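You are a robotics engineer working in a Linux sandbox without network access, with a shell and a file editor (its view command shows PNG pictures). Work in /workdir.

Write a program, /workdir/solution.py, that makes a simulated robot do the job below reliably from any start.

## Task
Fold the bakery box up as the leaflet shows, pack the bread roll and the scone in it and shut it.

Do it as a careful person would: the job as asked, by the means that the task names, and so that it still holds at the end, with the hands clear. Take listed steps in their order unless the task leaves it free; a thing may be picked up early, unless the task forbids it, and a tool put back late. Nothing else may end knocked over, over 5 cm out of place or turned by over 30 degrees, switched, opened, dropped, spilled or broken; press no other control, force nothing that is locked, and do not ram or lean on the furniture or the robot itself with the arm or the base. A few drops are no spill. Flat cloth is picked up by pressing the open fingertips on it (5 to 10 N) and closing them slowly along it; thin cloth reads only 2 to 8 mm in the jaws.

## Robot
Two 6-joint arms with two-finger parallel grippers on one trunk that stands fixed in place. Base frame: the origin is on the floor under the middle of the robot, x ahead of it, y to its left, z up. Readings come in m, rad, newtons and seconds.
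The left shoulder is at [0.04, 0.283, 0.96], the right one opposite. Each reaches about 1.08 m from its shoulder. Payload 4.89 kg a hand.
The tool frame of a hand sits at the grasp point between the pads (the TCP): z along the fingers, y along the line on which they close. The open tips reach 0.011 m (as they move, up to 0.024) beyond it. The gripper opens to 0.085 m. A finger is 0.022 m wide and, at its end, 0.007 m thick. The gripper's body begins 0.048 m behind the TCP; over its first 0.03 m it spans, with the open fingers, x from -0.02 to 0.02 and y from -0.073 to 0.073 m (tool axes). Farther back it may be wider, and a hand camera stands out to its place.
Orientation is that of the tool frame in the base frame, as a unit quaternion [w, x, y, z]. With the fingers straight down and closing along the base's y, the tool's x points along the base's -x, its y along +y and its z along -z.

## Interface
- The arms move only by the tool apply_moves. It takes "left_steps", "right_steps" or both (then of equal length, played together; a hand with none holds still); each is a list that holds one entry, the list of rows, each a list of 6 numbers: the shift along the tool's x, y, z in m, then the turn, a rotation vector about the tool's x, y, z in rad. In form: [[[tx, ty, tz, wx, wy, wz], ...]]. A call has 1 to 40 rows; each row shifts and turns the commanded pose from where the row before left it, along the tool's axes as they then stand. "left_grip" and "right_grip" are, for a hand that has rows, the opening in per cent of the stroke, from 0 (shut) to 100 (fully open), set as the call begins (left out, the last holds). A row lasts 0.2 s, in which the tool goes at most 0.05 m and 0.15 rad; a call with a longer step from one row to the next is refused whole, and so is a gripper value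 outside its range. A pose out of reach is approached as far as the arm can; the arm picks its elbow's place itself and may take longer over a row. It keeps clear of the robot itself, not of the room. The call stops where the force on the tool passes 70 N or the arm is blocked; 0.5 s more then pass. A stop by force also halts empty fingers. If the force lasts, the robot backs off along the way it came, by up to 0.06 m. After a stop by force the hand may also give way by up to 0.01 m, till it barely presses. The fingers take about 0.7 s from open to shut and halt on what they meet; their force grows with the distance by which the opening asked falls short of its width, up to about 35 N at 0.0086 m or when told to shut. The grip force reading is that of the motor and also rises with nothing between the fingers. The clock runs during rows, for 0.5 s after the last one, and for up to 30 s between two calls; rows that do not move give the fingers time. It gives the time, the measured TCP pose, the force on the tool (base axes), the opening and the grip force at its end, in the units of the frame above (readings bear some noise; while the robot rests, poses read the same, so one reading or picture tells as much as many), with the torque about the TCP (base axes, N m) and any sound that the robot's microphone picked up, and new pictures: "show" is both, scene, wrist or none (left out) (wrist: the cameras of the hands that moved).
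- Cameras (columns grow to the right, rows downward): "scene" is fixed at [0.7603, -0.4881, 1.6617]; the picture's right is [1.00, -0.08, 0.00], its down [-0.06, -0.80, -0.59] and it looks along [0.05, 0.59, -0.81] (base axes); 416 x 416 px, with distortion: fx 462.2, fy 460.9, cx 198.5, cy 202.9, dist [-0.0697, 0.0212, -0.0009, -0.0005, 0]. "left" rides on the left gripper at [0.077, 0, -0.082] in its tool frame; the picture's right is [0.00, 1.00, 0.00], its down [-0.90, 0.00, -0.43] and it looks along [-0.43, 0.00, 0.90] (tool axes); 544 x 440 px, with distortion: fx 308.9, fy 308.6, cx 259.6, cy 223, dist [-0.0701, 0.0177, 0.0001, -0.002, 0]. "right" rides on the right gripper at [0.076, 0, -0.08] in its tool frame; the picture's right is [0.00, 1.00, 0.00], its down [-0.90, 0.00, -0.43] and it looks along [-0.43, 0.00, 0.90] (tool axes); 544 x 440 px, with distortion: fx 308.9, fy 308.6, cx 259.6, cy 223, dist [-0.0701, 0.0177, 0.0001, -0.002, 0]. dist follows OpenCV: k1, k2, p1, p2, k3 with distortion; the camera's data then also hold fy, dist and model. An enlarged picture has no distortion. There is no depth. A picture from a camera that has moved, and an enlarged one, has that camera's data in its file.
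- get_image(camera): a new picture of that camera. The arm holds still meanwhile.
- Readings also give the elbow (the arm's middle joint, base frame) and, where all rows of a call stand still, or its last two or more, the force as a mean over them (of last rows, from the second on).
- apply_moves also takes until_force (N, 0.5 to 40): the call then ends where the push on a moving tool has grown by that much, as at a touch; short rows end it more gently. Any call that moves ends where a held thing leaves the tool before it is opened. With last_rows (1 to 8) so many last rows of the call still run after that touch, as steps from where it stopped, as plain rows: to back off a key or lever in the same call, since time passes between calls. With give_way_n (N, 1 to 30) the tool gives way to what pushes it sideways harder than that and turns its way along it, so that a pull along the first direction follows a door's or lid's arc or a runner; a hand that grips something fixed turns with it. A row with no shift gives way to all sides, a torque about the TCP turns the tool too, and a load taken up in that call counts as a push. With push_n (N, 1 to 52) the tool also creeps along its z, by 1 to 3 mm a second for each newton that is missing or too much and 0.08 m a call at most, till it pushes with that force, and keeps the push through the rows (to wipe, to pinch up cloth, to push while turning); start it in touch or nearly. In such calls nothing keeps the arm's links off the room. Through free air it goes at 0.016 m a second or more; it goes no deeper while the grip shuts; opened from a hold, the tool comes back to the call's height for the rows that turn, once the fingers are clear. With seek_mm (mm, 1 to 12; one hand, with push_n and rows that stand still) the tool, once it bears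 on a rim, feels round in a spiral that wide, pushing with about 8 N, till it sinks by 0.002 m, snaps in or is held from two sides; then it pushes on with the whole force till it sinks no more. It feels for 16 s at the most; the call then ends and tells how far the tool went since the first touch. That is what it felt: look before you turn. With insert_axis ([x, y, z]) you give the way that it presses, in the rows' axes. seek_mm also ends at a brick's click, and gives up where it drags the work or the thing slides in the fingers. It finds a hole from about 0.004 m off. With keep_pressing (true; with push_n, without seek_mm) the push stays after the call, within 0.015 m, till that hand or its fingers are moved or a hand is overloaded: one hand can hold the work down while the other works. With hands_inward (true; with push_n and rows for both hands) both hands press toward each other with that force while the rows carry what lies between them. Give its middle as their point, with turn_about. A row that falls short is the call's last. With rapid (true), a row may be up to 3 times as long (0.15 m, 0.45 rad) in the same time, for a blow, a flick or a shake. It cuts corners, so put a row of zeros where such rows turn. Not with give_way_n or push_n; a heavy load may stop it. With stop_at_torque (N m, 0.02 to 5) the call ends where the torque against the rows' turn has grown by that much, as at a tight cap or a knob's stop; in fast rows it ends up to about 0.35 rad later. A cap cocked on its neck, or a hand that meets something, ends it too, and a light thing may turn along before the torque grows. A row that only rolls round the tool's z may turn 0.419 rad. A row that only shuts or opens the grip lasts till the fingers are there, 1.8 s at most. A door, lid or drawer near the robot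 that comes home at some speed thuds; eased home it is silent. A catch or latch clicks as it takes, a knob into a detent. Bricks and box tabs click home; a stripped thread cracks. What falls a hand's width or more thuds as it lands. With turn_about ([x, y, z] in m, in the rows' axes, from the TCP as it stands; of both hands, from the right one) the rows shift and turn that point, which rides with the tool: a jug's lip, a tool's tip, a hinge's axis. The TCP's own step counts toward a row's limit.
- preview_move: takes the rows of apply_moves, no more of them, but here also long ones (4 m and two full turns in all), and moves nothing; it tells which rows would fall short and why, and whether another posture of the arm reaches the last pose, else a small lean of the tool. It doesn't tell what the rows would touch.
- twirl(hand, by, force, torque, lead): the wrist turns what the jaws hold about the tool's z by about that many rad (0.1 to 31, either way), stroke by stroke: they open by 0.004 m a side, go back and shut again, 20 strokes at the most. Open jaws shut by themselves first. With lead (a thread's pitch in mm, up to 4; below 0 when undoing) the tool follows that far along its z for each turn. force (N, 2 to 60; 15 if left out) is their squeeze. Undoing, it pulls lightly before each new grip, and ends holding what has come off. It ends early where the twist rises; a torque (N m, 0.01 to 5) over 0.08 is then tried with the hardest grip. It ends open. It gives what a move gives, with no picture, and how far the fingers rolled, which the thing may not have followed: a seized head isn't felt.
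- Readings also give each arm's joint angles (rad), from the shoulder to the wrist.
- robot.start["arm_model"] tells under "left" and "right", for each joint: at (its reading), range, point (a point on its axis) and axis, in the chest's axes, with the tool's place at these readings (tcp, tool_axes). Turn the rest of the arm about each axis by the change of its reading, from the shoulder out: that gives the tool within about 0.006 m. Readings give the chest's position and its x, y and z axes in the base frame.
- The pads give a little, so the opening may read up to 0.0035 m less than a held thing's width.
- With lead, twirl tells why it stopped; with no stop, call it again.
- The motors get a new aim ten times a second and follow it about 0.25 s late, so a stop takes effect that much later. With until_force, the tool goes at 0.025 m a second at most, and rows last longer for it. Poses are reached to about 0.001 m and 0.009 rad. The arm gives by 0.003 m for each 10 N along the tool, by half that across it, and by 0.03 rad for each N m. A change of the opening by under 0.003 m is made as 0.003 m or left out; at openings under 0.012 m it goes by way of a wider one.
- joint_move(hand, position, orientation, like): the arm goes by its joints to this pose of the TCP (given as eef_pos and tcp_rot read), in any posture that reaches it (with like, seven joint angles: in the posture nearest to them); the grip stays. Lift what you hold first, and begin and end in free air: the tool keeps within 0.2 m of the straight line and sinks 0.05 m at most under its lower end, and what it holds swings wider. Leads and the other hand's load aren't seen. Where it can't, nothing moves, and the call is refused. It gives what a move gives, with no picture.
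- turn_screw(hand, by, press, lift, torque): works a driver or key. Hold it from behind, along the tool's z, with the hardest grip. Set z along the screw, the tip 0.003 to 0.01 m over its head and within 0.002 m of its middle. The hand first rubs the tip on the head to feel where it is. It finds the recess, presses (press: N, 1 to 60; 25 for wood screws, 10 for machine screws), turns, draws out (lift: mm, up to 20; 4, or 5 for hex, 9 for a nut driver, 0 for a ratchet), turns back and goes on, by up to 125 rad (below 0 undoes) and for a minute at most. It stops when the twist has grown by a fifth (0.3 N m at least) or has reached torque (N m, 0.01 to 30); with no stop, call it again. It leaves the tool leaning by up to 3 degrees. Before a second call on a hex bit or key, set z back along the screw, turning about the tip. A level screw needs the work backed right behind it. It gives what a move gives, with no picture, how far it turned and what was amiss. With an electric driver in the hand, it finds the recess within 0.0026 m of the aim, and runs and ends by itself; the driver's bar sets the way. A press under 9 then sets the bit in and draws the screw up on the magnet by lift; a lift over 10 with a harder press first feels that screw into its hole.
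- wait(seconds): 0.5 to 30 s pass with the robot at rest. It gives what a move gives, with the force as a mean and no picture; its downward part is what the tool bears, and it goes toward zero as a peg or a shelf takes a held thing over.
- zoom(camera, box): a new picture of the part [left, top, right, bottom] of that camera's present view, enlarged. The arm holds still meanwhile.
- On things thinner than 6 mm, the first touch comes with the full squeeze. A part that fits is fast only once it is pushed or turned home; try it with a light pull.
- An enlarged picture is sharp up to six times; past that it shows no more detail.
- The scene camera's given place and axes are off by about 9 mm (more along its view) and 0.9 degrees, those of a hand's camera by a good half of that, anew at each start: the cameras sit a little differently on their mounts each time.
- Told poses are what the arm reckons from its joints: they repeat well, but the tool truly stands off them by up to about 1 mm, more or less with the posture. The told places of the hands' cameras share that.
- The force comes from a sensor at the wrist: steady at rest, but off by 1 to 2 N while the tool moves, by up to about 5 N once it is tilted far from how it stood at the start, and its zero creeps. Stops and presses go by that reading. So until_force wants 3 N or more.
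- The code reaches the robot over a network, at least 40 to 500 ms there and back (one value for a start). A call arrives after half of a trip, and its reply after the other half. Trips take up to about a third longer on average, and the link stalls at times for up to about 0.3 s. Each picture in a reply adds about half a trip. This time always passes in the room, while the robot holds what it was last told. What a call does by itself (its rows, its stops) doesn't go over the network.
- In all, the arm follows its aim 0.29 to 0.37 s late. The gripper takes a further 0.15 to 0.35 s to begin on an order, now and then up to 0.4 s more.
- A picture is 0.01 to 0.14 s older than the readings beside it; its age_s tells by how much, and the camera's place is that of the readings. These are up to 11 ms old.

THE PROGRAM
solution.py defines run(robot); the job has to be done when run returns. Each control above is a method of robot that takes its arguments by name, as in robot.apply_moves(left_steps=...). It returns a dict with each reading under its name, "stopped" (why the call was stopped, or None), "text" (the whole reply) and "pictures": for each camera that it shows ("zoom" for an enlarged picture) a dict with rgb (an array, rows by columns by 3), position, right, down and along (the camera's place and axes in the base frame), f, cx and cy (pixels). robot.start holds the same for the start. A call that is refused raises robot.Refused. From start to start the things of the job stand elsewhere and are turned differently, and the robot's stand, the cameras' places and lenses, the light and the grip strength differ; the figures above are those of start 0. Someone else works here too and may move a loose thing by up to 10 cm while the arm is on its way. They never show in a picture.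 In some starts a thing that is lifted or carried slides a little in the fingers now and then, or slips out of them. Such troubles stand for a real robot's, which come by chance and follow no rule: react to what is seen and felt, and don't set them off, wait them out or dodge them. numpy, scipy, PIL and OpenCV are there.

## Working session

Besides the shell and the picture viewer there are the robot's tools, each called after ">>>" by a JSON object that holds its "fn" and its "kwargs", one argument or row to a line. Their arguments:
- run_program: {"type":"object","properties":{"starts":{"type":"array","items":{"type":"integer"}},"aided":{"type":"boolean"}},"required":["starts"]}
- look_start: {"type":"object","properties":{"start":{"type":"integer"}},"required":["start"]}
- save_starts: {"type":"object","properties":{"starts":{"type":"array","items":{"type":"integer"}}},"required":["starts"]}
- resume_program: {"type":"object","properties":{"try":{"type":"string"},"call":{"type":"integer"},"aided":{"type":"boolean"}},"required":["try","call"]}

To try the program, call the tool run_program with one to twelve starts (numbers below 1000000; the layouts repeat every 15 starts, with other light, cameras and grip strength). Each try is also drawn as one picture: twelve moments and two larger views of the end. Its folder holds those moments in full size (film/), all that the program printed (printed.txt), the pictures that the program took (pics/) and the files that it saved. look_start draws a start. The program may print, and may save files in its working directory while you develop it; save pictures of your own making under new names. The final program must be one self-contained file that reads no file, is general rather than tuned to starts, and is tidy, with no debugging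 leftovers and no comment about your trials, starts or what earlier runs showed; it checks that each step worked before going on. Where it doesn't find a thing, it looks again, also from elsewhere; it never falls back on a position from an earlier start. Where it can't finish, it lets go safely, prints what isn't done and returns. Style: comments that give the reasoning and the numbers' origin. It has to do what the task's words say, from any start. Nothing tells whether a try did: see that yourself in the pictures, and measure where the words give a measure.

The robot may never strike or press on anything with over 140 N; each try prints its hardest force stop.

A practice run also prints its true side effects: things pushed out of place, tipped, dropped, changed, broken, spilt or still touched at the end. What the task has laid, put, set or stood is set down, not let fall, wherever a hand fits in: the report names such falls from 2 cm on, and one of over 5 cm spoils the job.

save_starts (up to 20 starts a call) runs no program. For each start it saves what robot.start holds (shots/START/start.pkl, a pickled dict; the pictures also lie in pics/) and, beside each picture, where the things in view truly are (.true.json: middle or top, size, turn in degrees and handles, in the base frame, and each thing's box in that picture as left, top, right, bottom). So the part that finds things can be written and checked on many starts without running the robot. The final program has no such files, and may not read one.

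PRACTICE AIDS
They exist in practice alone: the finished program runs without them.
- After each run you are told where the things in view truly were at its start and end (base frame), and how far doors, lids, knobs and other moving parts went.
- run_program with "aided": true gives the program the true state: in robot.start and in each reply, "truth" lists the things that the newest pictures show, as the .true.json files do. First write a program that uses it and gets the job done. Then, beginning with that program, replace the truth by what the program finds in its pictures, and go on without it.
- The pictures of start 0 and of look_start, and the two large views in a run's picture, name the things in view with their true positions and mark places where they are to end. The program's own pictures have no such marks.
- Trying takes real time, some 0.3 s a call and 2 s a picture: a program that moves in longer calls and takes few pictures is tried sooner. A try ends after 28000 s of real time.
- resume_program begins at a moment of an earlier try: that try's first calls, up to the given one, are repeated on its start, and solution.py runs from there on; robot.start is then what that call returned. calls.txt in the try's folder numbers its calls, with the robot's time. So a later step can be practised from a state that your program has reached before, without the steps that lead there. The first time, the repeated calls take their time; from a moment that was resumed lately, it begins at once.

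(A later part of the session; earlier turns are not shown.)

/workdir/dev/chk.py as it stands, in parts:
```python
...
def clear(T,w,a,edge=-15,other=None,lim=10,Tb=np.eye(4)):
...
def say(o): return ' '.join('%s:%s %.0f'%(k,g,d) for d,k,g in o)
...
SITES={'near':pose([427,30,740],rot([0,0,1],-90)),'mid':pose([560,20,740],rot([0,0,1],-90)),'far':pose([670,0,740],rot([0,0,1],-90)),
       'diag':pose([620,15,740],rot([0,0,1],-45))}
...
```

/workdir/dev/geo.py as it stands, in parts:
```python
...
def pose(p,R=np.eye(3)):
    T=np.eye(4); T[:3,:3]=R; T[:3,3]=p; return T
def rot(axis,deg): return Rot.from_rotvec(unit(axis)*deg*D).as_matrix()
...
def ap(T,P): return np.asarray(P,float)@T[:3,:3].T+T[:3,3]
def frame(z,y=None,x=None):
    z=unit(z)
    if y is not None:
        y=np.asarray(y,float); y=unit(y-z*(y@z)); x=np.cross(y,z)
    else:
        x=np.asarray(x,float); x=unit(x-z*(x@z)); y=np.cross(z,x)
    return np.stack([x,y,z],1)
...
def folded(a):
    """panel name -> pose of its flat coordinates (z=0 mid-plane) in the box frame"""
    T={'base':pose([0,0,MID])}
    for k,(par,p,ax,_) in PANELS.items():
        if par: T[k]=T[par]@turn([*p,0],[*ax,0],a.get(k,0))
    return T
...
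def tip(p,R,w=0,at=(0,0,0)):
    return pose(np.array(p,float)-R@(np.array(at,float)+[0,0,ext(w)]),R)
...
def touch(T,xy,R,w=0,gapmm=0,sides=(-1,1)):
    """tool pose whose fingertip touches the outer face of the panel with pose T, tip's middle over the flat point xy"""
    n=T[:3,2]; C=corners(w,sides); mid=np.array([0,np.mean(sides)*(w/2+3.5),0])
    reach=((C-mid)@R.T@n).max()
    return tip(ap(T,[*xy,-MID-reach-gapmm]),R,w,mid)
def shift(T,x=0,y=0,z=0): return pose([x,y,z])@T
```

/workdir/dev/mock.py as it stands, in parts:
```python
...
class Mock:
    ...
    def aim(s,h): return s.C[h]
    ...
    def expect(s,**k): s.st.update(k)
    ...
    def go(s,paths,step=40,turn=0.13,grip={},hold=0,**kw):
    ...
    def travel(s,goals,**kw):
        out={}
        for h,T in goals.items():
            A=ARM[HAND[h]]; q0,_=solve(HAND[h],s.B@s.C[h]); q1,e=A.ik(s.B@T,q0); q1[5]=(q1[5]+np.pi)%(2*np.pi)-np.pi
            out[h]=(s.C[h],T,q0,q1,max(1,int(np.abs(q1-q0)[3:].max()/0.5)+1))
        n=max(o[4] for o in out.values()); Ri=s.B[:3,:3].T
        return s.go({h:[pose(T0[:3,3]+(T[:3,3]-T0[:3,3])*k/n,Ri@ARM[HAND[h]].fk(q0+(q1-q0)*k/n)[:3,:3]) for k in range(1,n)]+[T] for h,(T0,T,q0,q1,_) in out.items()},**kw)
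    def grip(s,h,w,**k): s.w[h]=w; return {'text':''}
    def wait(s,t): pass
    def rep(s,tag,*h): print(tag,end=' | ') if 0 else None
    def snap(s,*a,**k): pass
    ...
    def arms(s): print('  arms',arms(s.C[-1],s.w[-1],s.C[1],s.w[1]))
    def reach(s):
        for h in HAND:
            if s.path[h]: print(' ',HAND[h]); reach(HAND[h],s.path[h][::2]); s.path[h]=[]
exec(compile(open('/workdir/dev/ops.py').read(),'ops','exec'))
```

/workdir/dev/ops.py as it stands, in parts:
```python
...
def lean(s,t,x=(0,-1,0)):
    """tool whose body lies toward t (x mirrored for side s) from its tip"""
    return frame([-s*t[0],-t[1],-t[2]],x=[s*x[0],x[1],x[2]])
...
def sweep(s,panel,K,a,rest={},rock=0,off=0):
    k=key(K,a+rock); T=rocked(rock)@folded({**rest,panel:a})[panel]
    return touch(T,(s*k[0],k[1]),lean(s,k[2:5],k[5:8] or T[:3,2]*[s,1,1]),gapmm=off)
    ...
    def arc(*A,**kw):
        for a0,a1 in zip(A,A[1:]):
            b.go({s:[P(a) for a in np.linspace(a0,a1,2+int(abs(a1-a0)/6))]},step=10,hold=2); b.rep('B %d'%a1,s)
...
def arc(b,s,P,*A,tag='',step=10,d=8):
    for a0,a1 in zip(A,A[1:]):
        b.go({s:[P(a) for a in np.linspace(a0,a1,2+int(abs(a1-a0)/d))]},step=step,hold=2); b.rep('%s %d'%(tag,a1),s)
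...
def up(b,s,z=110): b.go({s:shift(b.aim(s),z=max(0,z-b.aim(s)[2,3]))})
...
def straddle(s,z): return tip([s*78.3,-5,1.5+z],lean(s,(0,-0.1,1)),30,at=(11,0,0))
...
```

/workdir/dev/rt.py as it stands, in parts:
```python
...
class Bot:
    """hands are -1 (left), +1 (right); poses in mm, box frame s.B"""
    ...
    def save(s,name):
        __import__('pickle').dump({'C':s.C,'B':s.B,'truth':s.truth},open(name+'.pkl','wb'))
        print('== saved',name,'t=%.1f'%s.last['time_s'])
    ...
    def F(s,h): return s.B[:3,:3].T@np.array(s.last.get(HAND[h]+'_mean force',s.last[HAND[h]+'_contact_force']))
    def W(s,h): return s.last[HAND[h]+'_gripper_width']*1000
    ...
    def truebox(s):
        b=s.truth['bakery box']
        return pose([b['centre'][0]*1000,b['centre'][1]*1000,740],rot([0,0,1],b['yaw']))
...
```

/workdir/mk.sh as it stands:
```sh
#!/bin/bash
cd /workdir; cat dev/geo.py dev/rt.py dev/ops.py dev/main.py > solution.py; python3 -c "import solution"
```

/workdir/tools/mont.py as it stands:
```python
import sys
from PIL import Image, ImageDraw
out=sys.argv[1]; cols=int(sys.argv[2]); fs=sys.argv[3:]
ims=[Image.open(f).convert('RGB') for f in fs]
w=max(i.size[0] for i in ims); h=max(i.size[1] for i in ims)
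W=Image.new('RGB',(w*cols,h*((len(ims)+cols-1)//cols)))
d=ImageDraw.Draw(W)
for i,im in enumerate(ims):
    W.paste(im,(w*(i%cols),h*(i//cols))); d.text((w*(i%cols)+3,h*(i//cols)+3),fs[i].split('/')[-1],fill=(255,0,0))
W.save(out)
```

View /workdir/runs/029_start14/film.png

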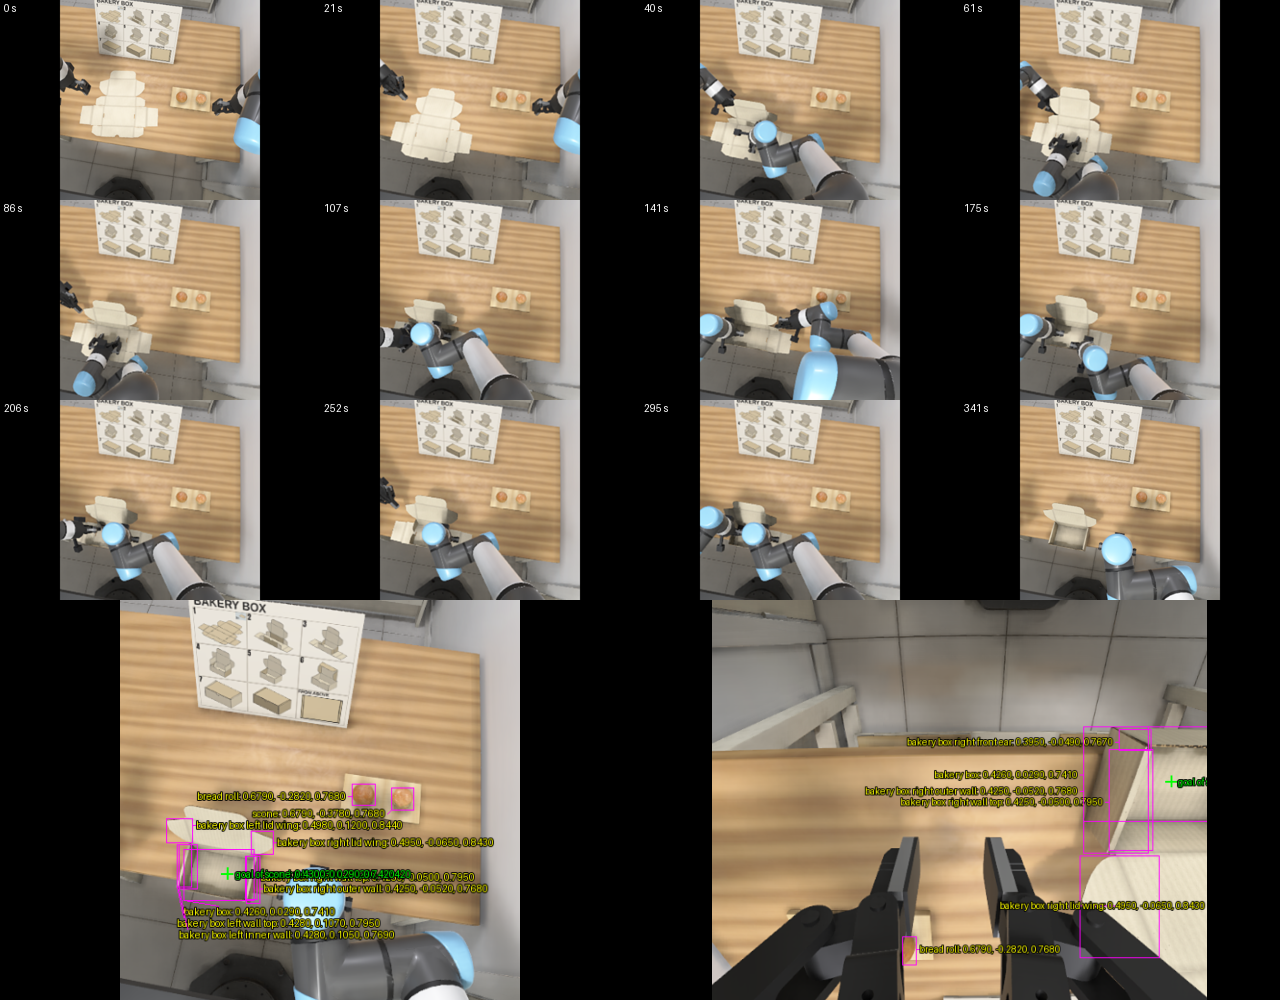

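```bash
cd /workdir
cat >> dev/ops.py <<'E'
DOWN=lambda yaw=0:rot([0,0,1],yaw)@frame([0,0,-1],x=[0,-1,0])
def top_press(b,s):
    P=lambda z:tip([s*78,0,55.5+z],DOWN())
    b.go({s:P(25)},grip={s:0},hold=2); b.go({s:[P(2),P(-5)]},step=4,hold=2); b.rep('top',s); b.go({s:P(25)}); b.rep('top off',s)
LID={'B':87,'lid':-10}
def lid_grip(s,u,w=0,lid=-10): 
    T=folded({**LID,'lid':lid})['lid']
    return tip(ap(T,[s*25,105.1+u,0]),frame(-T[:3,1],x=[s,0,0]),w)
def hold_lid(b,s):
    up(b,s,150); b.travel({s:lid_grip(s,160,0,-14)},grip={s:75}); b.go({s:lid_grip(s,80,0,-14)},step=25)
    b.go({s:lid_grip(s,80)},grip={s:0},hold=5); b.rep('lid held',s); b.expect(lid=-10)
def free_lid(b,s):
    b.grip(s,40); b.go({s:lid_grip(s,160)},step=25); b.go({s:shift(b.aim(s),s*170,-60,0)})
KW=[(0,104,163,0.82,0.3,0.48,0,-1,0),(45,104,163,0.85,0.1,0.52,0,-1,0),(90,104,163,0.8,-0.25,0.55,0,-1,0),(165,104,163,0.6,-0.6,0.53,0,-1,0)]
def wing(b,s):
    n='lr'[s>0]+'lw'; P=lambda a,off=0:sweep(s,n,KW,a,LID,off=off)
    out=shift(P(0,12),s*50,0,20)
    b.travel({s:shift(out,z=60)},grip={s:0}); b.go({s:[out,P(0,12),P(0)]})
    arc(b,s,P,0,90,163,tag=n); b.wait(5); arc(b,s,P,163,70); b.expect(**{n:95}); b.go({s:P(70)@pose([0,0,-70])})
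def rim(s,z): return tip([s*76.5,-10,56.5+z],lean(s,(0.21,0,0.98),(1,0,0)),50,at=(-11,0,0))
def hold_rim(b,s):
    b.travel({s:shift(rim(s,30),s*25)},grip={s:50}); b.go({s:rim(s,4)},step=15); b.go({s:rim(s,-7)},step=4,hold=1); b.rep('rim',s)
def flap_grip(lid,a,d=16,w=6):
    T=folded({**LID,'lid':lid,'tuck':a})['tuck']
    return tip(ap(T,[25,204.9+d,0]),frame(-T[:3,1],x=[1,0,0]),w)
def flap(b):
    s=1; b.grip(s,6); b.go({s:flap_grip(-10,0)},step=15)
    b.go({s:[flap_grip(-10-25*k,112*k) for k in np.linspace(0,1,15)]},hold=1); b.rep('flap',s); b.wait(4)
    b.go({s:[flap_grip(-35+15*k,112-50*k) for k in np.linspace(0,1,7)]}); b.rep('flap back',s); b.expect(tuck=62,lid=-20)
    b.grip(s,30); b.go({s:b.aim(s)@pose([0,0,-50])}); b.rep('flap free',s)
WV=40
def vcup(lid,a,d,tilt,w=WV,x=10):
    """front fingertip's pad edge on the flap's outer face, d from its crease"""
    T=folded({**LID,'lid':lid,'tuck':a})['tuck']
    R=lean(1,(0,-np.sin(tilt*D),np.cos(tilt*D)),(1,0,0)); sg=-np.sign(R[1,1])
    return touch(T,(x,204.9+d),R,w,sides=(sg,))
def tuck(b):
    s=1; R=lean(1,(0,0,1),(1,0,0)); sg=-np.sign(R[1,1]); at=(0,sg*(WV/2+3.5),0)
    P=lambda y,z:tip([10,y,z],R,WV,at)
    b.travel({s:P(40,215)},grip={s:WV}); b.go({s:[P(125,215),P(125,132)]}); b.rep('behind',s)
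    b.go({s:[P(60,134),P(20,132)]},step=12,hold=1); b.rep('wipe',s)
    b.go({s:[P(-15,126),vcup(48,62,24,-8)]},step=10,hold=1); b.rep('over',s)
    b.go({s:[vcup(48+4*k,62+48*k,24+5*k,-8+20*k) for k in np.linspace(0,1,8)]},step=8,hold=1); b.rep('cupped',s); b.snap()
    b.go({s:[vcup(l,110,29,l-40) for l in np.linspace(52,70,7)]},step=6,hold=1); b.rep('entered',s)
    at=(0,-sg*(WV/2),0); T=folded({**LID,'lid':70})['lid']; Q=ap(T,[10,175,-1])
    R0=b.aim(s)[:3,:3]
    at=(0,-sg*35,0)
    b.go({s:tip(Q,lean(1,(0,-0.17,1),(1,0,0)),70,at)},grip={s:70},step=8,hold=2); b.rep('opened',s)
    b.go({s:[tip(ap(folded({**LID,'lid':l})['lid'],[10,175,-1]),R,70,at) for l in np.linspace(75,93,5)]},step=6,hold=1); b.rep('shut',s)
    b.go({s:shift(b.aim(s),z=-2)},hold=1); b.rep('pressed',s); b.wait(12); b.rep('dwelt',s)
    b.go({s:shift(b.aim(s),z=40)},step=5,hold=3); b.rep('released',s)
E
cat > /tmp/t2.py <<'E'
import sys; sys.path.insert(0,'/workdir/dev')
from mock import *
for k in SITES: SITES[k]=SITES[k]@pose([0,45,0])
st={'F':88,'B':87,'lid':-16,**{n+k:90 for n in 'lr' for k in ('fe','be','ow','wt','iw')}}
b=Mock({-1:shift(straddle(-1,110),-150,-40,40),1:shift(straddle(1,110),150,-40,40)},{-1:30,1:30},st,edge=-70)
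hold_lid(b,-1); wing(b,1); b.arms(); free_lid(b,-1); b.reach(); hold_lid(b,1); wing(b,-1); b.arms(); hold_rim(b,-1); b.arms(); b.reach(); flap(b); b.arms(); b.reach(); tuck(b); b.arms(); b.reach()
for a in (0,45,90,130,163):
    print(a,say(clear(sweep(1,'rlw',KW,a,LID),0,{**st,**LID,'rlw':a},-70,(lid_grip(-1,80),2),15)), arms(lid_grip(-1,80),2,sweep(1,'rlw',KW,a,LID),0,{'near':SITES['near']}))
for l,a,d,t in ((48,62,24,-8),(50,86,26,2),(52,110,29,12),(61,110,29,21),(70,110,29,30)):
    print(l,a,say(clear(vcup(l,a,d,t),WV,{**st,**LID,'lid':l,'tuck':a,'llw':93,'rlw':93},-70,(rim(-1,0),50),15)))
E
python3 /tmp/t2.py
```

```text
  hold_lid:119 L>tuck:palm 5
  hold_lid:120 L>tuck:mid+ -10 L>lid:back+ -4
  wing:127 R>rlw:pad+ 1
  wing:128 R>rlw:pad+ -4
  wing:128 R>lid:pad- 6
  wing:128 R>lid:pad- 6
  arms  near 145 sbox/back+ mid 145 sbox/back+ far 145 sbox/back+ diag 145 sbox/back+
  left
   near ok  err0 q1 4..22 q2 -7..30 q3 76..134 q4 89..133 q5 84..90 q6 -82..4 wristz 295 body 269 out 453
   mid  ok  err0 q1 4..19 q2 11..48 q3 44..115 q4 76..132 q5 85..90 q6 -83..4 wristz 295 body 368 out 443
   far  BAD err901 q1 4..16 q2 24..112 q3 2..97 q4 -66..126 q5 80..91 q6 -80..5 wristz -99 body 212 out 437
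   diag ok  err0 q1 5..16 q2 4..37 q3 68..122 q4 92..129 q5 76..95 q6 -41..61 wristz 295 body 299 out 439
  right
   near ok  err0 q1 -8..19 q2 -1..36 q3 102..137 q4 89..226 q5 32..87 q6 -35..47 wristz 175 body 118 out 522
   mid  ok  err0 q1 -7..12 q2 14..46 q3 76..119 q4 79..212 q5 32..87 q6 -35..43 wristz 176 body 228 out 532
   far  ok  err0 q1 -8..8 q2 26..61 q3 46..103 q4 64..200 q5 33..86 q6 -36..40 wristz 178 body 328 out 551
   diag BAD err985 q1 -3..11 q2 10..112 q3 2..156 q4 -66..106 q5 28..85 q6 -60..-11 wristz -99 body 84 out 485
  hold_lid:119 R>tuck:palm 5
  hold_lid:120 R>tuck:pad- -1 R>lid:pad- -1
  wing:127 L>llw:pad- 0
  wing:128 L>llw:pad- -4
  wing:128 L>lid:pad+ 6
  wing:128 L>lid:pad+ 6
  arms  near 145 back-/sbox mid 145 back-/sbox far 145 back-/sbox diag 145 back-/sbox
  hold_rim:131 L>lwt:pad+ 4 L>low:pad- 4 L>liw:pad- 5 L>lfe:pad- 7
  hold_rim:131 L>low:pad- -4 L>lwt:pad- -4 L>lfe:pad- -2 L>liw:pad- -0 L>lbe:pad+ 1 L>F:back- 5
  arms  near 73 sbox/mid+ mid 73 sbox/mid+ far 73 sbox/mid+ diag 73 sbox/mid+
  left
   near ok  err0 q1 -16..15 q2 9..35 q3 97..143 q4 81..228 q5 33..85 q6 -80..41 wristz 177 body 115 out 573
   mid  ok  err0 q1 -11..13 q2 25..46 q3 71..122 q4 73..212 q5 33..85 q6 -80..40 wristz 178 body 226 out 568
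   far  ok  err0 q1 -7..12 q2 37..61 q3 38..103 q4 60..200 q5 32..85 q6 -80..40 wristz 178 body 328 out 551
   diag ok  err0 q1 -19..23 q2 9..40 q3 105..144 q4 106..223 q5 29..109 q6 -39..75 wristz 173 body 166 out 579
  right
   near ok  err0 q1 -8..26 q2 13..35 q3 70..134 q4 89..146 q5 33..83 q6 -66..-6 wristz 246 body 257 out 515
   mid  ok  err0 q1 -7..21 q2 26..51 q3 39..113 q4 75..139 q5 33..84 q6 -70..-4 wristz 246 body 351 out 526
   far  BAD err885 q1 -8..12 q2 37..112 q3 2..94 q4 -66..129 q5 33..83 q6 -71..-5 wristz -99 body 212 out 545
   diag BAD err883 q1 5..29 q2 75..112 q3 2..11 q4 -66..45 q5 46..106 q6 -105..-54 wristz -99 body 174 out 415
  flap:136 R>tuck:mid- 1 R>lid:pad+ 2
  flap:137 R>tuck:pad+ -4 R>lid:pad- -4
  flap:138 R>lid:pad+ -4 R>tuck:pad+ -4
  arms  near 65 w3/sbox mid 65 w3/sbox far 65 w3/sbox diag 63 w2/sbox
  right
   near ok  err0 q1 27..43 q2 19..50 q3 80..117 q4 99..231 q5 84..131 q6 -75..-57 wristz 118 body 69 out 365
   mid  ok  err0 q1 22..33 q2 29..54 q3 54..103 q4 88..225 q5 85..122 q6 -80..-65 wristz 117 body 193 out 349
   far  BAD err0 q1 18..26 q2 37..68 q3 12..89 q4 67..217 q5 86..115 q6 -82..-70 wristz 116 body 300 out 346
   diag BAD err50 q1 21..29 q2 34..75 q3 2..95 q4 60..222 q5 67..94 q6 -108..-97 wristz 116 body 299 out 358
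  tuck:150 R>tuck:knuck+ -8 R>lid:pad+ -4
  tuck:151 R>tuck:knuck- -7
  tuck:152 R>tuck:coup- -0 R>HAND:sbox/sbox 18
  tuck:153 R>HAND:sbox/sbox 17
  tuck:158 R>HAND:sbox/sbox 10
  tuck:159 R>HAND:sbox/sbox 10
  tuck:160 R>HAND:sbox/sbox 11
  arms  near 17 sbox/sbox mid 17 sbox/sbox far 17 sbox/sbox diag 17 sbox/sbox
  right
   near ok  err0 q1 27..43 q2 17..35 q3 75..120 q4 106..166 q5 86..110 q6 -63..-50 wristz 214 body 182 out 365
   mid  ok  err0 q1 22..34 q2 27..50 q3 48..107 q4 95..163 q5 86..106 q6 -68..-59 wristz 214 body 245 out 356
   far  BAD err138 q1 18..27 q2 36..78 q3 2..95 q4 66..159 q5 87..103 q6 -72..-65 wristz 214 body 323 out 350
   diag BAD err140 q1 23..30 q2 33..78 q3 2..102 q4 66..163 q5 79..92 q6 -110..-105 wristz 214 body 298 out 357
0 rlw:pad+ 1  near 109 sbox/coup+
45 rlw:pad+ 0  near 111 sbox/coup+
90 rlw:pad+ 0  near 94 pad-/pad+
130 rlw:pad+ 0  near 72 pad-/pad+
163 rlw:pad+ 0 lid:pad- 6  near 56 pad-/back+
48 62 tuck:pad+ 0 lid:pad- 5 HAND:sbox/sbox 24
50 86 tuck:pad+ 0 lid:pad- 4 HAND:sbox/sbox 20
52 110 tuck:pad+ 0 lid:pad- 6 HAND:sbox/sbox 17
61 110 tuck:pad+ 0 lid:pad- 6 HAND:sbox/sbox 19
70 110 tuck:pad+ 0 lid:pad- 6 F:pad+ 10 HAND:sbox/body 32
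```

```bash
cd /workdir; python3 - <<'E'
p='/workdir/dev/ops.py'; s=open(p).read()
s=s.replace("def lid_grip(s,u,w=0,lid=-10): ","def lid_grip(s,u,w=0,lid=3):").replace("LID={'B':87,'lid':-10}","LID={'B':87,'lid':3}")
s=s.replace("""b.travel({s:lid_grip(s,160,0,-14)},grip={s:75}); b.go({s:lid_grip(s,80,0,-14)},step=25)
    b.go({s:lid_grip(s,80)},grip={s:0},hold=5); b.rep('lid held',s); b.expect(lid=-10)""",
"""b.travel({s:shift(lid_grip(s,155),y=35)},grip={s:80}); b.go({s:[shift(lid_grip(s,120),y=35),shift(lid_grip(s,105),y=25)]},step=25)
    b.go({s:[shift(lid_grip(s,105),y=-8),shift(lid_grip(s,80),y=-8)]},grip={s:22},step=12); b.expect(lid=3)
    b.go({s:lid_grip(s,80)},grip={s:0},hold=3); b.rep('lid held',s)""")
s=s.replace("b.go({s:flap_grip(-10,0)},step=15)","b.go({s:flap_grip(3,0)},step=15)").replace("flap_grip(-10-25*k,112*k)","flap_grip(3-30*k,112*k)").replace("flap_grip(-35+15*k,112-50*k)","flap_grip(-27+14*k,112-50*k)").replace("tuck=62,lid=-20","tuck=62,lid=-13")
s=s.replace("w=WV,x=10","w=WV,x=20").replace("tip([10,y,z],R,WV,at)","tip([20,y,z],R,WV,at)").replace("[10,175,-1]","[20,175,-1]").replace("(0.21,0,0.98)","(0.25,0,0.97)")
s+='''def pack(b,name,at,yaw,test=False):
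    s=1; th=b.truth[name]; c=ap(np.linalg.inv(b.B),np.array(th['centre'])*1000); wd=th['size'][0]*1000
    P=lambda z:tip([c[0],c[1],24+z],DOWN(),wd)
    up(b,s,160); b.travel({s:P(140)},grip={s:80}); b.go({s:P(45)},show='wrist'); b.go({s:P(0)},step=15,hold=1)
    w=wd+9
    while w>wd-12:
        r=b.grip(s,w,hold=5); f=r['right_finger_force']; print('  cmd %.1f w %.1f f %.1f'%(w,b.W(s),f),b.F(s))
        if f>2.5: break
        w-=3.1
    b.go({s:P(90)},step=15,hold=3,show='wrist'); print('lifted',b.F(s),b.W(s),b.last['right_finger_force'],b.truth[name]['centre'])
    Q=lambda z:tip([*at,15.5+z],DOWN(yaw),wd)
    b.go({s:[shift(P(90),y=at[1]-c[1]),Q(100)]},step=25); b.go({s:Q(5)},step=15); b.go({s:Q(0)},step=3,hold=2); b.rep('down',s)
    b.grip(s,w+7); b.go({s:Q(100)},step=15,show='wrist'); print(name,ap(np.linalg.inv(b.B),np.array(b.truth[name]['centre'])*1000)); b.rep('packed',s)
'''
open(p,'w').write(s)
E
cat > dev/main.py <<'E'
def run(robot):
    b=Bot(robot); b.B=b.truebox()
    b.travel({-1:tip([-78,0,120],DOWN())}); top_press(b,-1); b.go({-1:shift(b.aim(-1),z=80)}); b.go({-1:shift(b.aim(-1),-170,-30)})
    pack(b,'bread roll',(-28,14),0); pack(b,'scone',(31,-4),22); b.B=b.truebox(); b.go({1:shift(b.aim(1),170,-30,40)}); b.save('packed')
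    hold_lid(b,-1); wing(b,1); free_lid(b,-1); b.rep('free'); hold_lid(b,1); wing(b,-1); b.save('wings')
    hold_rim(b,-1); flap(b); b.save('flap'); tuck(b)
    b.go({-1:rim(-1,40)},step=10); b.go({1:shift(b.aim(1),170,-30,40),-1:shift(b.aim(-1),-100,-30,40)}); b.wait(10); b.rep('end'); b.snap()
E
sed -i 's/SITES\[k\]@pose(\[0,45,0\])/SITES[k]/; s/edge=-70/edge=-25/' /tmp/t2.py; sed -i "2a SITES['diag']=pose([514,121,740],rot([0,0,1],-45))" /tmp/t2.py; python3 /tmp/t2.py | grep -E "BAD|hold_lid|flap|tuck:1"; cp runs/029_start14/sides.pkl dev/state.pkl; ./mk.sh
```

```text
  hold_lid:120 L>tuck:back+ -0
  hold_lid:121 L>lid:pad+ -1 L>tuck:pad+ -1
   diag BAD err922 q1 10..19 q2 32..112 q3 2..106 q4 -66..172 q5 29..85 q6 -57..3 wristz -99 body 209 out 392
  hold_lid:119 R>tuck:pad+ 4
  hold_lid:120 R>tuck:pad+ -4 R>lid:pad- 2
  hold_lid:121 R>tuck:mid- -1 R>lid:pad+ -1
   diag BAD err98 q1 -40..23 q2 -20..38 q3 131..164 q4 106..249 q5 29..109 q6 -39..75 wristz 171 body 63 out 590
  flap:137 R>tuck:mid- 1 R>lid:pad- 2
  flap:138 R>tuck:pad- -4 R>lid:pad+ -4
  flap:139 R>lid:pad+ -4 R>tuck:pad- -4
   near BAD err0 q1 32..49 q2 16..55 q3 99..123 q4 118..246 q5 90..138 q6 -81..-54 wristz 83 body 8 out 359
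  tuck:151 R>tuck:knuck+ -8 R>lid:pad+ -4
  tuck:152 R>tuck:mid- -12
  tuck:153 R>tuck:mid- -6
```

>>> {"fn": "resume_program", "kwargs": {
  "try": "029_start14",
  "call": 136,
  "aided": true
}}

```text
start 14: the program ran to its end; ended at 587 s after 100 calls; force stops 0; side effects: baked scone on the floor; baked scone broken; picture: runs/030_start14/film.png
truly, at the start (base frame, m): bakery box middle [0.537, 0.013, 0.741], turned -83.0 degrees; bread roll middle [0.679, -0.282, 0.768], turned -90.0 degrees; bakery box inside top [0.541, 0.014, 0.742], turned -83.0 degrees; scone middle [0.679, -0.378, 0.768], turned -90.0 degrees; bakery box left wall top middle [0.521, 0.149, 0.741], turned to -0.0 degrees (shut 90.0, open 0.0); bakery box left outer wall middle [0.524, 0.12, 0.741], turned to -0.0 degrees (shut 90.0, open 0.0); bakery box left inner wall middle [0.517, 0.178, 0.741], turned to -0.0 degrees (shut 90.0, open 0.0); bakery box left back ear middle [0.601, 0.122, 0.741], turned to 0.0 degrees (shut 90.0, open 0.0); bakery box left front ear middle [0.45, 0.104, 0.741], turned to -0.0 degrees (shut 90.0, open 0.0); bakery box back wall middle [0.615, 0.022, 0.741], turned to -0.0 degrees (shut 90.0, open 0.0); bakery box left lid wing middle [0.681, 0.124, 0.741], turned to 0.0 degrees (shut 90.0, open 0.0); bakery box front wall middle [0.46, 0.004, 0.741], turned to 0.0 degrees (shut 90.0, open 0.0); bakery box lid middle [0.691, 0.032, 0.741], turned to -0.0 degrees (shut 90.0, open 0.0); bakery box right back ear middle [0.625, -0.078, 0.741], turned to 0.0 degrees (shut 90.0, open 0.0); bakery box right outer wall middle [0.55, -0.094, 0.741], turned to -0.0 degrees (shut 90.0, open 0.0); bakery box tuck flap middle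 [0.764, 0.041, 0.741], turned to -0.0 degrees (shut 90.0, open 0.0)
truly, at the end (base frame, m): bakery box middle [0.4, -0.032, 0.741], turned -168.0 degrees; bakery box inside top [0.4, -0.036, 0.742], turned -168.0 degrees; scone middle [0.143, 0.368, 0.024], turned 132.0 degrees; bakery box left lid wing middle [0.472, -0.031, 0.836], turned to 93.2 degrees (shut 90.0, open 0.0); bakery box left wall top middle [0.477, -0.016, 0.795], turned to 90.6 degrees (shut 90.0, open 0.0); bakery box left front ear middle [0.47, 0.013, 0.767], turned to 89.4 degrees (shut 90.0, open 0.0); bakery box left outer wall middle [0.479, -0.015, 0.768], turned to 89.5 degrees (shut 90.0, open 0.0); bakery box tuck flap middle [0.398, -0.023, 0.891], turned to 63.2 degrees (shut 90.0, open 0.0); bakery box left inner wall middle [0.474, -0.016, 0.769], turned to 88.6 degrees (shut 90.0, open 0.0); bakery box lid middle [0.406, -0.064, 0.842], turned to 19.7 degrees (shut 90.0, open 0.0); bakery box left back ear middle [0.482, -0.044, 0.766], turned to 89.5 degrees (shut 90.0, open 0.0); bakery box front wall middle [0.389, 0.018, 0.768], turned to 89.5 degrees (shut 90.0, open 0.0); bakery box back wall middle [0.41, -0.082, 0.768], turned to 90.9 degrees (shut 90.0, open 0.0); bakery box right lid wing middle [0.333, -0.06, 0.836], turned to 96.0 degrees (shut 90.0, open 0.0); bakery box right back ear middle [0.328, -0.076, 0.766], turned to 89.5 degrees (shut 90.0, open 0.0); bakery box right wall top middle [0.322, -0.048, 0.795], turned to 88.6 degrees (shut 90.0, open 0.0)
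truly, parts that move: bakery box left wall top turns from 90 (shut) to 0 (open) degrees: -0 at the start, -0 to 97.2 on the way, 90.6 at the end; bakery box left outer wall turns from 90 (shut) to 0 (open) degrees: -0 at the start, -0 to 90.5 on the way, 89.5 at the end; bakery box left inner wall turns from 90 (shut) to 0 (open) degrees: -0 at the start, -0 to 102.2 on the way, 88.6 at the end; bakery box left back ear turns from 90 (shut) to 0 (open) degrees: 0 at the start, -18.3 to 143.8 on the way, 89.5 at the end; bakery box left front ear turns from 90 (shut) to 0 (open) degrees: -0 at the start, -21.5 to 153.5 on the way, 89.4 at the end; bakery box back wall turns from 90 (shut) to 0 (open) degrees: -0 at the start, -1.6 to 145.7 on the way, 90.9 at the end; bakery box left lid wing turns from 90 (shut) to 0 (open) degrees: 0 at the start, 0 to 158.6 on the way, 93.2 at the end; bakery box front wall turns from 90 (shut) to 0 (open) degrees: 0 at the start, -1.6 to 146.8 on the way, 89.5 at the end
B90 F89 lbe89 lfe89 liw89 llw93 low90 lwt91 rbe89 rfe89 riw91 rlw96 row90 rwt89 | box 0 3 1 y0 t0
== saved wings t=509.4
rim L[-86 -9 53] F[-1.0 -4.2 17.5] w51.2 | B90 F90 lbe90 lfe90 liw89 llw93 low90 lwt91 rbe89 rfe89 riw91 rlw96 row90 rwt89 | box 0 3 1 y0 t0
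flap R[25 89 145] F[0.6 0.1 7.1] w1.9 | B88 F90 lbe90 lfe90 lid-25 liw89 llw93 low90 lwt91 rbe89 rfe89 riw91 rlw96 row90 rwt89 tuck110 | box 2 5 1 y1 t0
flap back R[25 70 162] F[2.4 0.5 3.4] w1.9 | B90 F90 lbe90 lfe90 lid-15 liw89 llw93 low90 lwt91 rbe89 rfe89 riw91 rlw96 row90 rwt89 tuck61 | box 2 5 1 y1 t0
flap free R[25 35 196] F[0.1 -0.3 0.4] w30.0 | B90 F90 lbe90 lfe90 lid-9 liw89 llw93 low90 lwt91 rbe89 rfe89 riw91 rlw96 row90 rwt89 tuck60 | box 2 5 1 y1 t0
== saved flap t=536.1
behind R[20 149 132] F[0.1 0.3 -0.4] w40.0 | B90 F90 lbe90 lfe90 lid-9 liw89 llw93 low90 lwt91 rbe89 rfe89 riw91 rlw96 row90 rwt89 tuck60 | box 2 5 1 y1 t0
wipe R[20 45 131] F[0.8 1.3 -0.4] w40.0 | B91 F90 lbe90 lfe90 lid17 liw89 llw93 low90 lwt91 rbe89 rfe89 riw91 rlw96 row90 rwt89 tuck60 | box 10 -9 2 y-10 t0
over R[20 -17 116] F[0.1 0.2 -0.8] w40.0 | B91 F90 lbe90 lfe89 lid8 liw89 llw93 low90 lwt91 rbe89 rfe89 riw91 rlw96 row90 rwt89 tuck60 | box -4 -87 1 y-37 t0
cupped R[20 -12 99] F[0.3 -0.1 0.3] w40.0 | B91 F90 lbe90 lfe89 lid21 liw89 llw93 low90 lwt91 rbe89 rfe89 riw91 rlw96 row90 rwt89 tuck64 | box -3 -87 1 y-39 t0
entered R[20 -22 76] F[1.0 0.1 1.5] w40.0 | B91 F90 lbe90 lfe89 lid30 liw89 llw93 low90 lwt91 rbe89 rfe89 riw91 rlw96 row90 rwt89 tuck63 | box -11 -115 1 y-59 t0
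   !! heard: thud
opened R[20 -44 77] F[0.3 -0.3 -0.4] w70.1 | B91 F90 lbe90 lfe89 lid20 liw89 llw93 low90 lwt91 rbe90 rfe89 riw91 rlw96 row90 rwt89 tuck63 | box -21 -134 1 y-70 t0
shut R[20 -50 55] F[-0.1 -0.1 -0.6] w70.1 | B91 F90 lbe90 lfe89 lid20 liw89 llw93 low90 lwt91 rbe90 rfe89 riw91 rlw96 row90 rwt89 tuck63 | box -27 -137 1 y-68 t0
pressed R[20 -50 53] F[-0.2 0.4 0.6] w70.1 | B91 F90 lbe90 lfe89 lid20 liw89 llw93 low90 lwt91 rbe90 rfe89 riw91 rlw96 row90 rwt89 tuck63 | box -28 -137 1 y-68 t0
dwelt R[20 -50 53] F[0.1 0.4 0.1] w69.6 | B91 F90 lbe90 lfe89 lid20 liw89 llw93 low90 lwt91 rbe90 rfe89 riw91 rlw96 row90 rwt89 tuck63 | box -28 -137 1 y-68 t0
released R[20 -50 93] F[0.5 -0.3 -0.8] w70.1 | B91 F90 lbe90 lfe89 lid20 liw89 llw93 low90 lwt91 rbe90 rfe89 riw91 rlw96 row90 rwt89 tuck63 | box -28 -137 1 y-68 t0
end | B91 F90 lbe90 lfe89 lid20 liw89 llw93 low90 lwt91 rbe90 rfe89 riw91 rlw96 row90 rwt89 tuck63 | box -28 -137 1 y-68 t0
```

```bash
cd /workdir; cut -c1-200 runs/030_start14/printed.txt | sed -E 's/ (lbe|lfe|rbe|rfe|low|row)(89|90)//g' | head -36; ls runs/030_start14/pics | grep png | tr '\n' ' '
```

```text
   !! heard: click
   key heard click
top L[-78 0 55] F[-0.2 -1.8 11.8] w0.0 | B89 F89 lid-16 liw89 llw1 lwt91 riw91 rwt89 | box 0 0 1 y0 t0
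top off L[-78 -0 80] F[-0.3 0.6 -0.1] w0.0 | B89 F89 lid-16 liw89 llw1 lwt91 riw91 rwt89 | box 0 0 1 y0 t0
  cmd 66.0 w 66.0 f 0.0 [-0.163 -0.413 -0.48 ]
  cmd 62.9 w 63.1 f 0.1 [-0.183 -0.423 -0.45 ]
  cmd 59.8 w 60.0 f 0.1 [-0.162 -0.443 -0.49 ]
  cmd 56.7 w 56.9 f 0.1 [-0.143 -0.423 -0.5  ]
  cmd 53.6 w 54.0 f 0.1 [-0.193 -0.423 -0.48 ]
  cmd 50.5 w 51.6 f 1.0 [-0.096 -0.202  0.   ]
  cmd 47.4 w 48.8 f 1.4 [ 0.507 -0.391 -0.1  ]
lifted [ 0.164 -0.217 -0.82 ] 48.800000000000004 1.0 [0.68, -0.282, 0.858]
down R[-28 15 13] F[0.2 -0.1 0.8] w49.2 | B89 F89 lid-16 liw89 llw1 lwt91 riw91 rwt89 | box -1 1 1 y0 t0
bread roll [-29.257  14.492  20.   ]
packed R[-28 14 114] F[0.6 -0.6 -0.3] w51.6 | B89 F89 lid-16 liw89 llw1 lwt91 riw91 rwt89 | box -1 1 1 y0 t0
  cmd 61.0 w 61.6 f 0.1 [ 0.652 -0.099 -0.39 ]
  cmd 57.9 w 57.6 f 0.0 [ 0.642 -0.089 -0.35 ]
  cmd 54.8 w 54.4 f 0.1 [ 0.641 -0.059 -0.36 ]
  cmd 51.7 w 52.0 f 0.8 [ 0.612 -0.089 -0.35 ]
  cmd 48.6 w 49.6 f 1.2 [-0.198 -0.103 -0.9  ]
  cmd 45.5 w 46.8 f 1.1 [ 0.105 -0.298 -0.8  ]
  cmd 42.4 w 42.8 f 2.6 [ 0.509 -0.491  0.5  ]
lifted [ 0.092 -0.088 -1.33 ] 42.8 1.8 [0.679, -0.378, 0.858]
down R[31 -4 14] F[0.2 -0.3 -0.6] w42.8 | B89 F89 lid-17 liw89 llw1 lwt91 riw91 rwt89 | box 110 106 1 y-9 t0
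scone [31.1   -5.458 18.   ]
packed R[31 -5 115] F[0.7 -0.3 -1.1] w49.6 | B89 F89 lid-17 liw89 llw1 lwt91 riw91 rwt89 | box 110 106 1 y-9 t0
== saved packed t=436.2
lid held L[-25 54 136] F[0.2 -0.4 3.5] w1.9 | B91 F89 lid6 liw89 llw1 lwt91 riw91 rwt89 | box -0 -5 7 y0 t7
   key the right forearm leant on something, up to 41 N 
   key stops so far 1
   stopped: stopped in row 10 (right hand): the arm was blocked (forearm on something outside); the commanded pose is now the measured one
   key the right forearm leant on something, up to 57 N 
   stopped: stopped in row 3 (right hand): the arm was blocked; the commanded pose is now the measured one
   key the right forearm leant on something, up to 5 N 
rlw 90 R[80 22 113] F[0.2 0.1 0.9] w0.0 | B90 F89 liw89 llw1 lwt91 riw91 rlw87 rwt89 | box -0 1 1 y0 t0
rlw 163 R[45 36 113] F[0.3 -1.5 0.7] w0.0 | B90 F89 liw89 llw1 lwt91 riw91 rlw163 rwt89 | box 1 2 1 y0 t0
182_right.png 194_right.png 200_right.png 203_right.png 216_right.png 221_right.png 271_zoom.png 282_zoom.png 
```

```bash
cd /workdir; cut -c1-200 runs/030_start14/printed.txt | sed -E 's/ (lbe|lfe|rbe|rfe|low|row|liw|lwt|riw|rwt)(89|90|91)//g' | sed -n 36,46p; cd runs/030_start14; python3 ../../tools/mont.py /tmp/m.png 3 pics/182_right.png pics/194_right.png pics/200_right.png pics/203_right.png pics/216_right.png pics/221_right.png; grep -n "" calls.txt | sed -n 137,240p | cut -d: -f2 | awk '{printf "%s:%s ",$1,$2}'
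```

```text
rlw 163 R[45 36 113] F[0.3 -1.5 0.7] w0.0 | B90 F89 llw1 rlw163 | box 1 2 1 y0 t0
 70 R[92 27 113] F[-1.3 -0.9 -0.1] w0.0 | B90 F89 llw1 rlw96 | box 1 1 1 y0 t0
free | B90 F89 llw1 rlw96 | box 1 1 1 y0 t0
lid held R[26 53 135] F[-0.1 -0.7 -0.7] w1.9 | B90 F89 llw1 rlw96 | box 0 3 1 y0 t0
llw 90 L[-80 22 112] F[-0.6 -0.6 -0.1] w0.0 | B90 F89 llw86 rlw96 | box 2 2 1 y0 t0
llw 163 L[-46 36 113] F[-0.5 -2.1 -1.2] w0.0 | B90 F89 llw158 rlw96 | box 0 3 1 y0 t0
 70 L[-92 27 112] F[0.4 -1.6 -0.9] w0.0 | B90 F89 llw93 rlw96 | box 0 3 1 y0 t0
== saved wings t=509.4
rim L[-86 -9 53] F[-1.0 -4.2 17.5] w51.2 | B90 F90 llw93 rlw96 | box 0 3 1 y0 t0
flap R[25 89 145] F[0.6 0.1 7.1] w1.9 | B88 F90 lid-25 llw93 rlw96 tuck110 | box 2 5 1 y1 t0
flap back R[25 70 162] F[2.4 0.5 3.4] w1.9 | B90 F90 lid-15 llw93 rlw96 tuck61 | box 2 5 1 y1 t0
137:342.5 138:344.0 139:346.8 140:347.8 141:349.0 142:350.8 143:351.8 144:354.2 145:355.7 146:357.4 147:359.8 148:361.8 149:363.8 150:365.8 151:367.8 152:369.7 153:370.7 154:372.8 155:373.9 156:376.5 157:382.1 158:384.4 159:386.7 160:388.7 161:390.9 162:392.0 163:395.6 164:397.0 165:398.7 166:401.3 167:403.4 168:405.4 169:407.4 170:409.0 171:410.2 172:412.1 173:413.1 174:415.4 175:416.4 176:419.0 177:425.1 178:427.3 179:428.9 180:431.1 181:433.3 182:436.2 183:437.2 184:441.0 185:442.4 186:444.6 187:446.2 188:449.7 189:450.9 190:455.9 191:459.3 192:464.9 193:468.8 194:470.0 195:472.4 196:474.0 197:475.8 198:476.9 199:481.0 200:482.4 201:484.5 202:486.1 203:489.7 204:491.5 205:495.4 206:498.8 207:504.4 208:508.2 209:509.4 210:513.2 211:514.7 212:517.0 213:518.8 214:520.2 215:523.9 216:525.7 217:530.3 218:532.5 219:534.9 220:536.1 221:538.8 222:540.8 223:543.8 224:546.2 225:548.8 226:549.0 227:551.5 228:553.3 229:555.5 230:556.7 231:569.3 232:572.4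 233:574.2 234:576.0 235:586.6 236:586.7 
```

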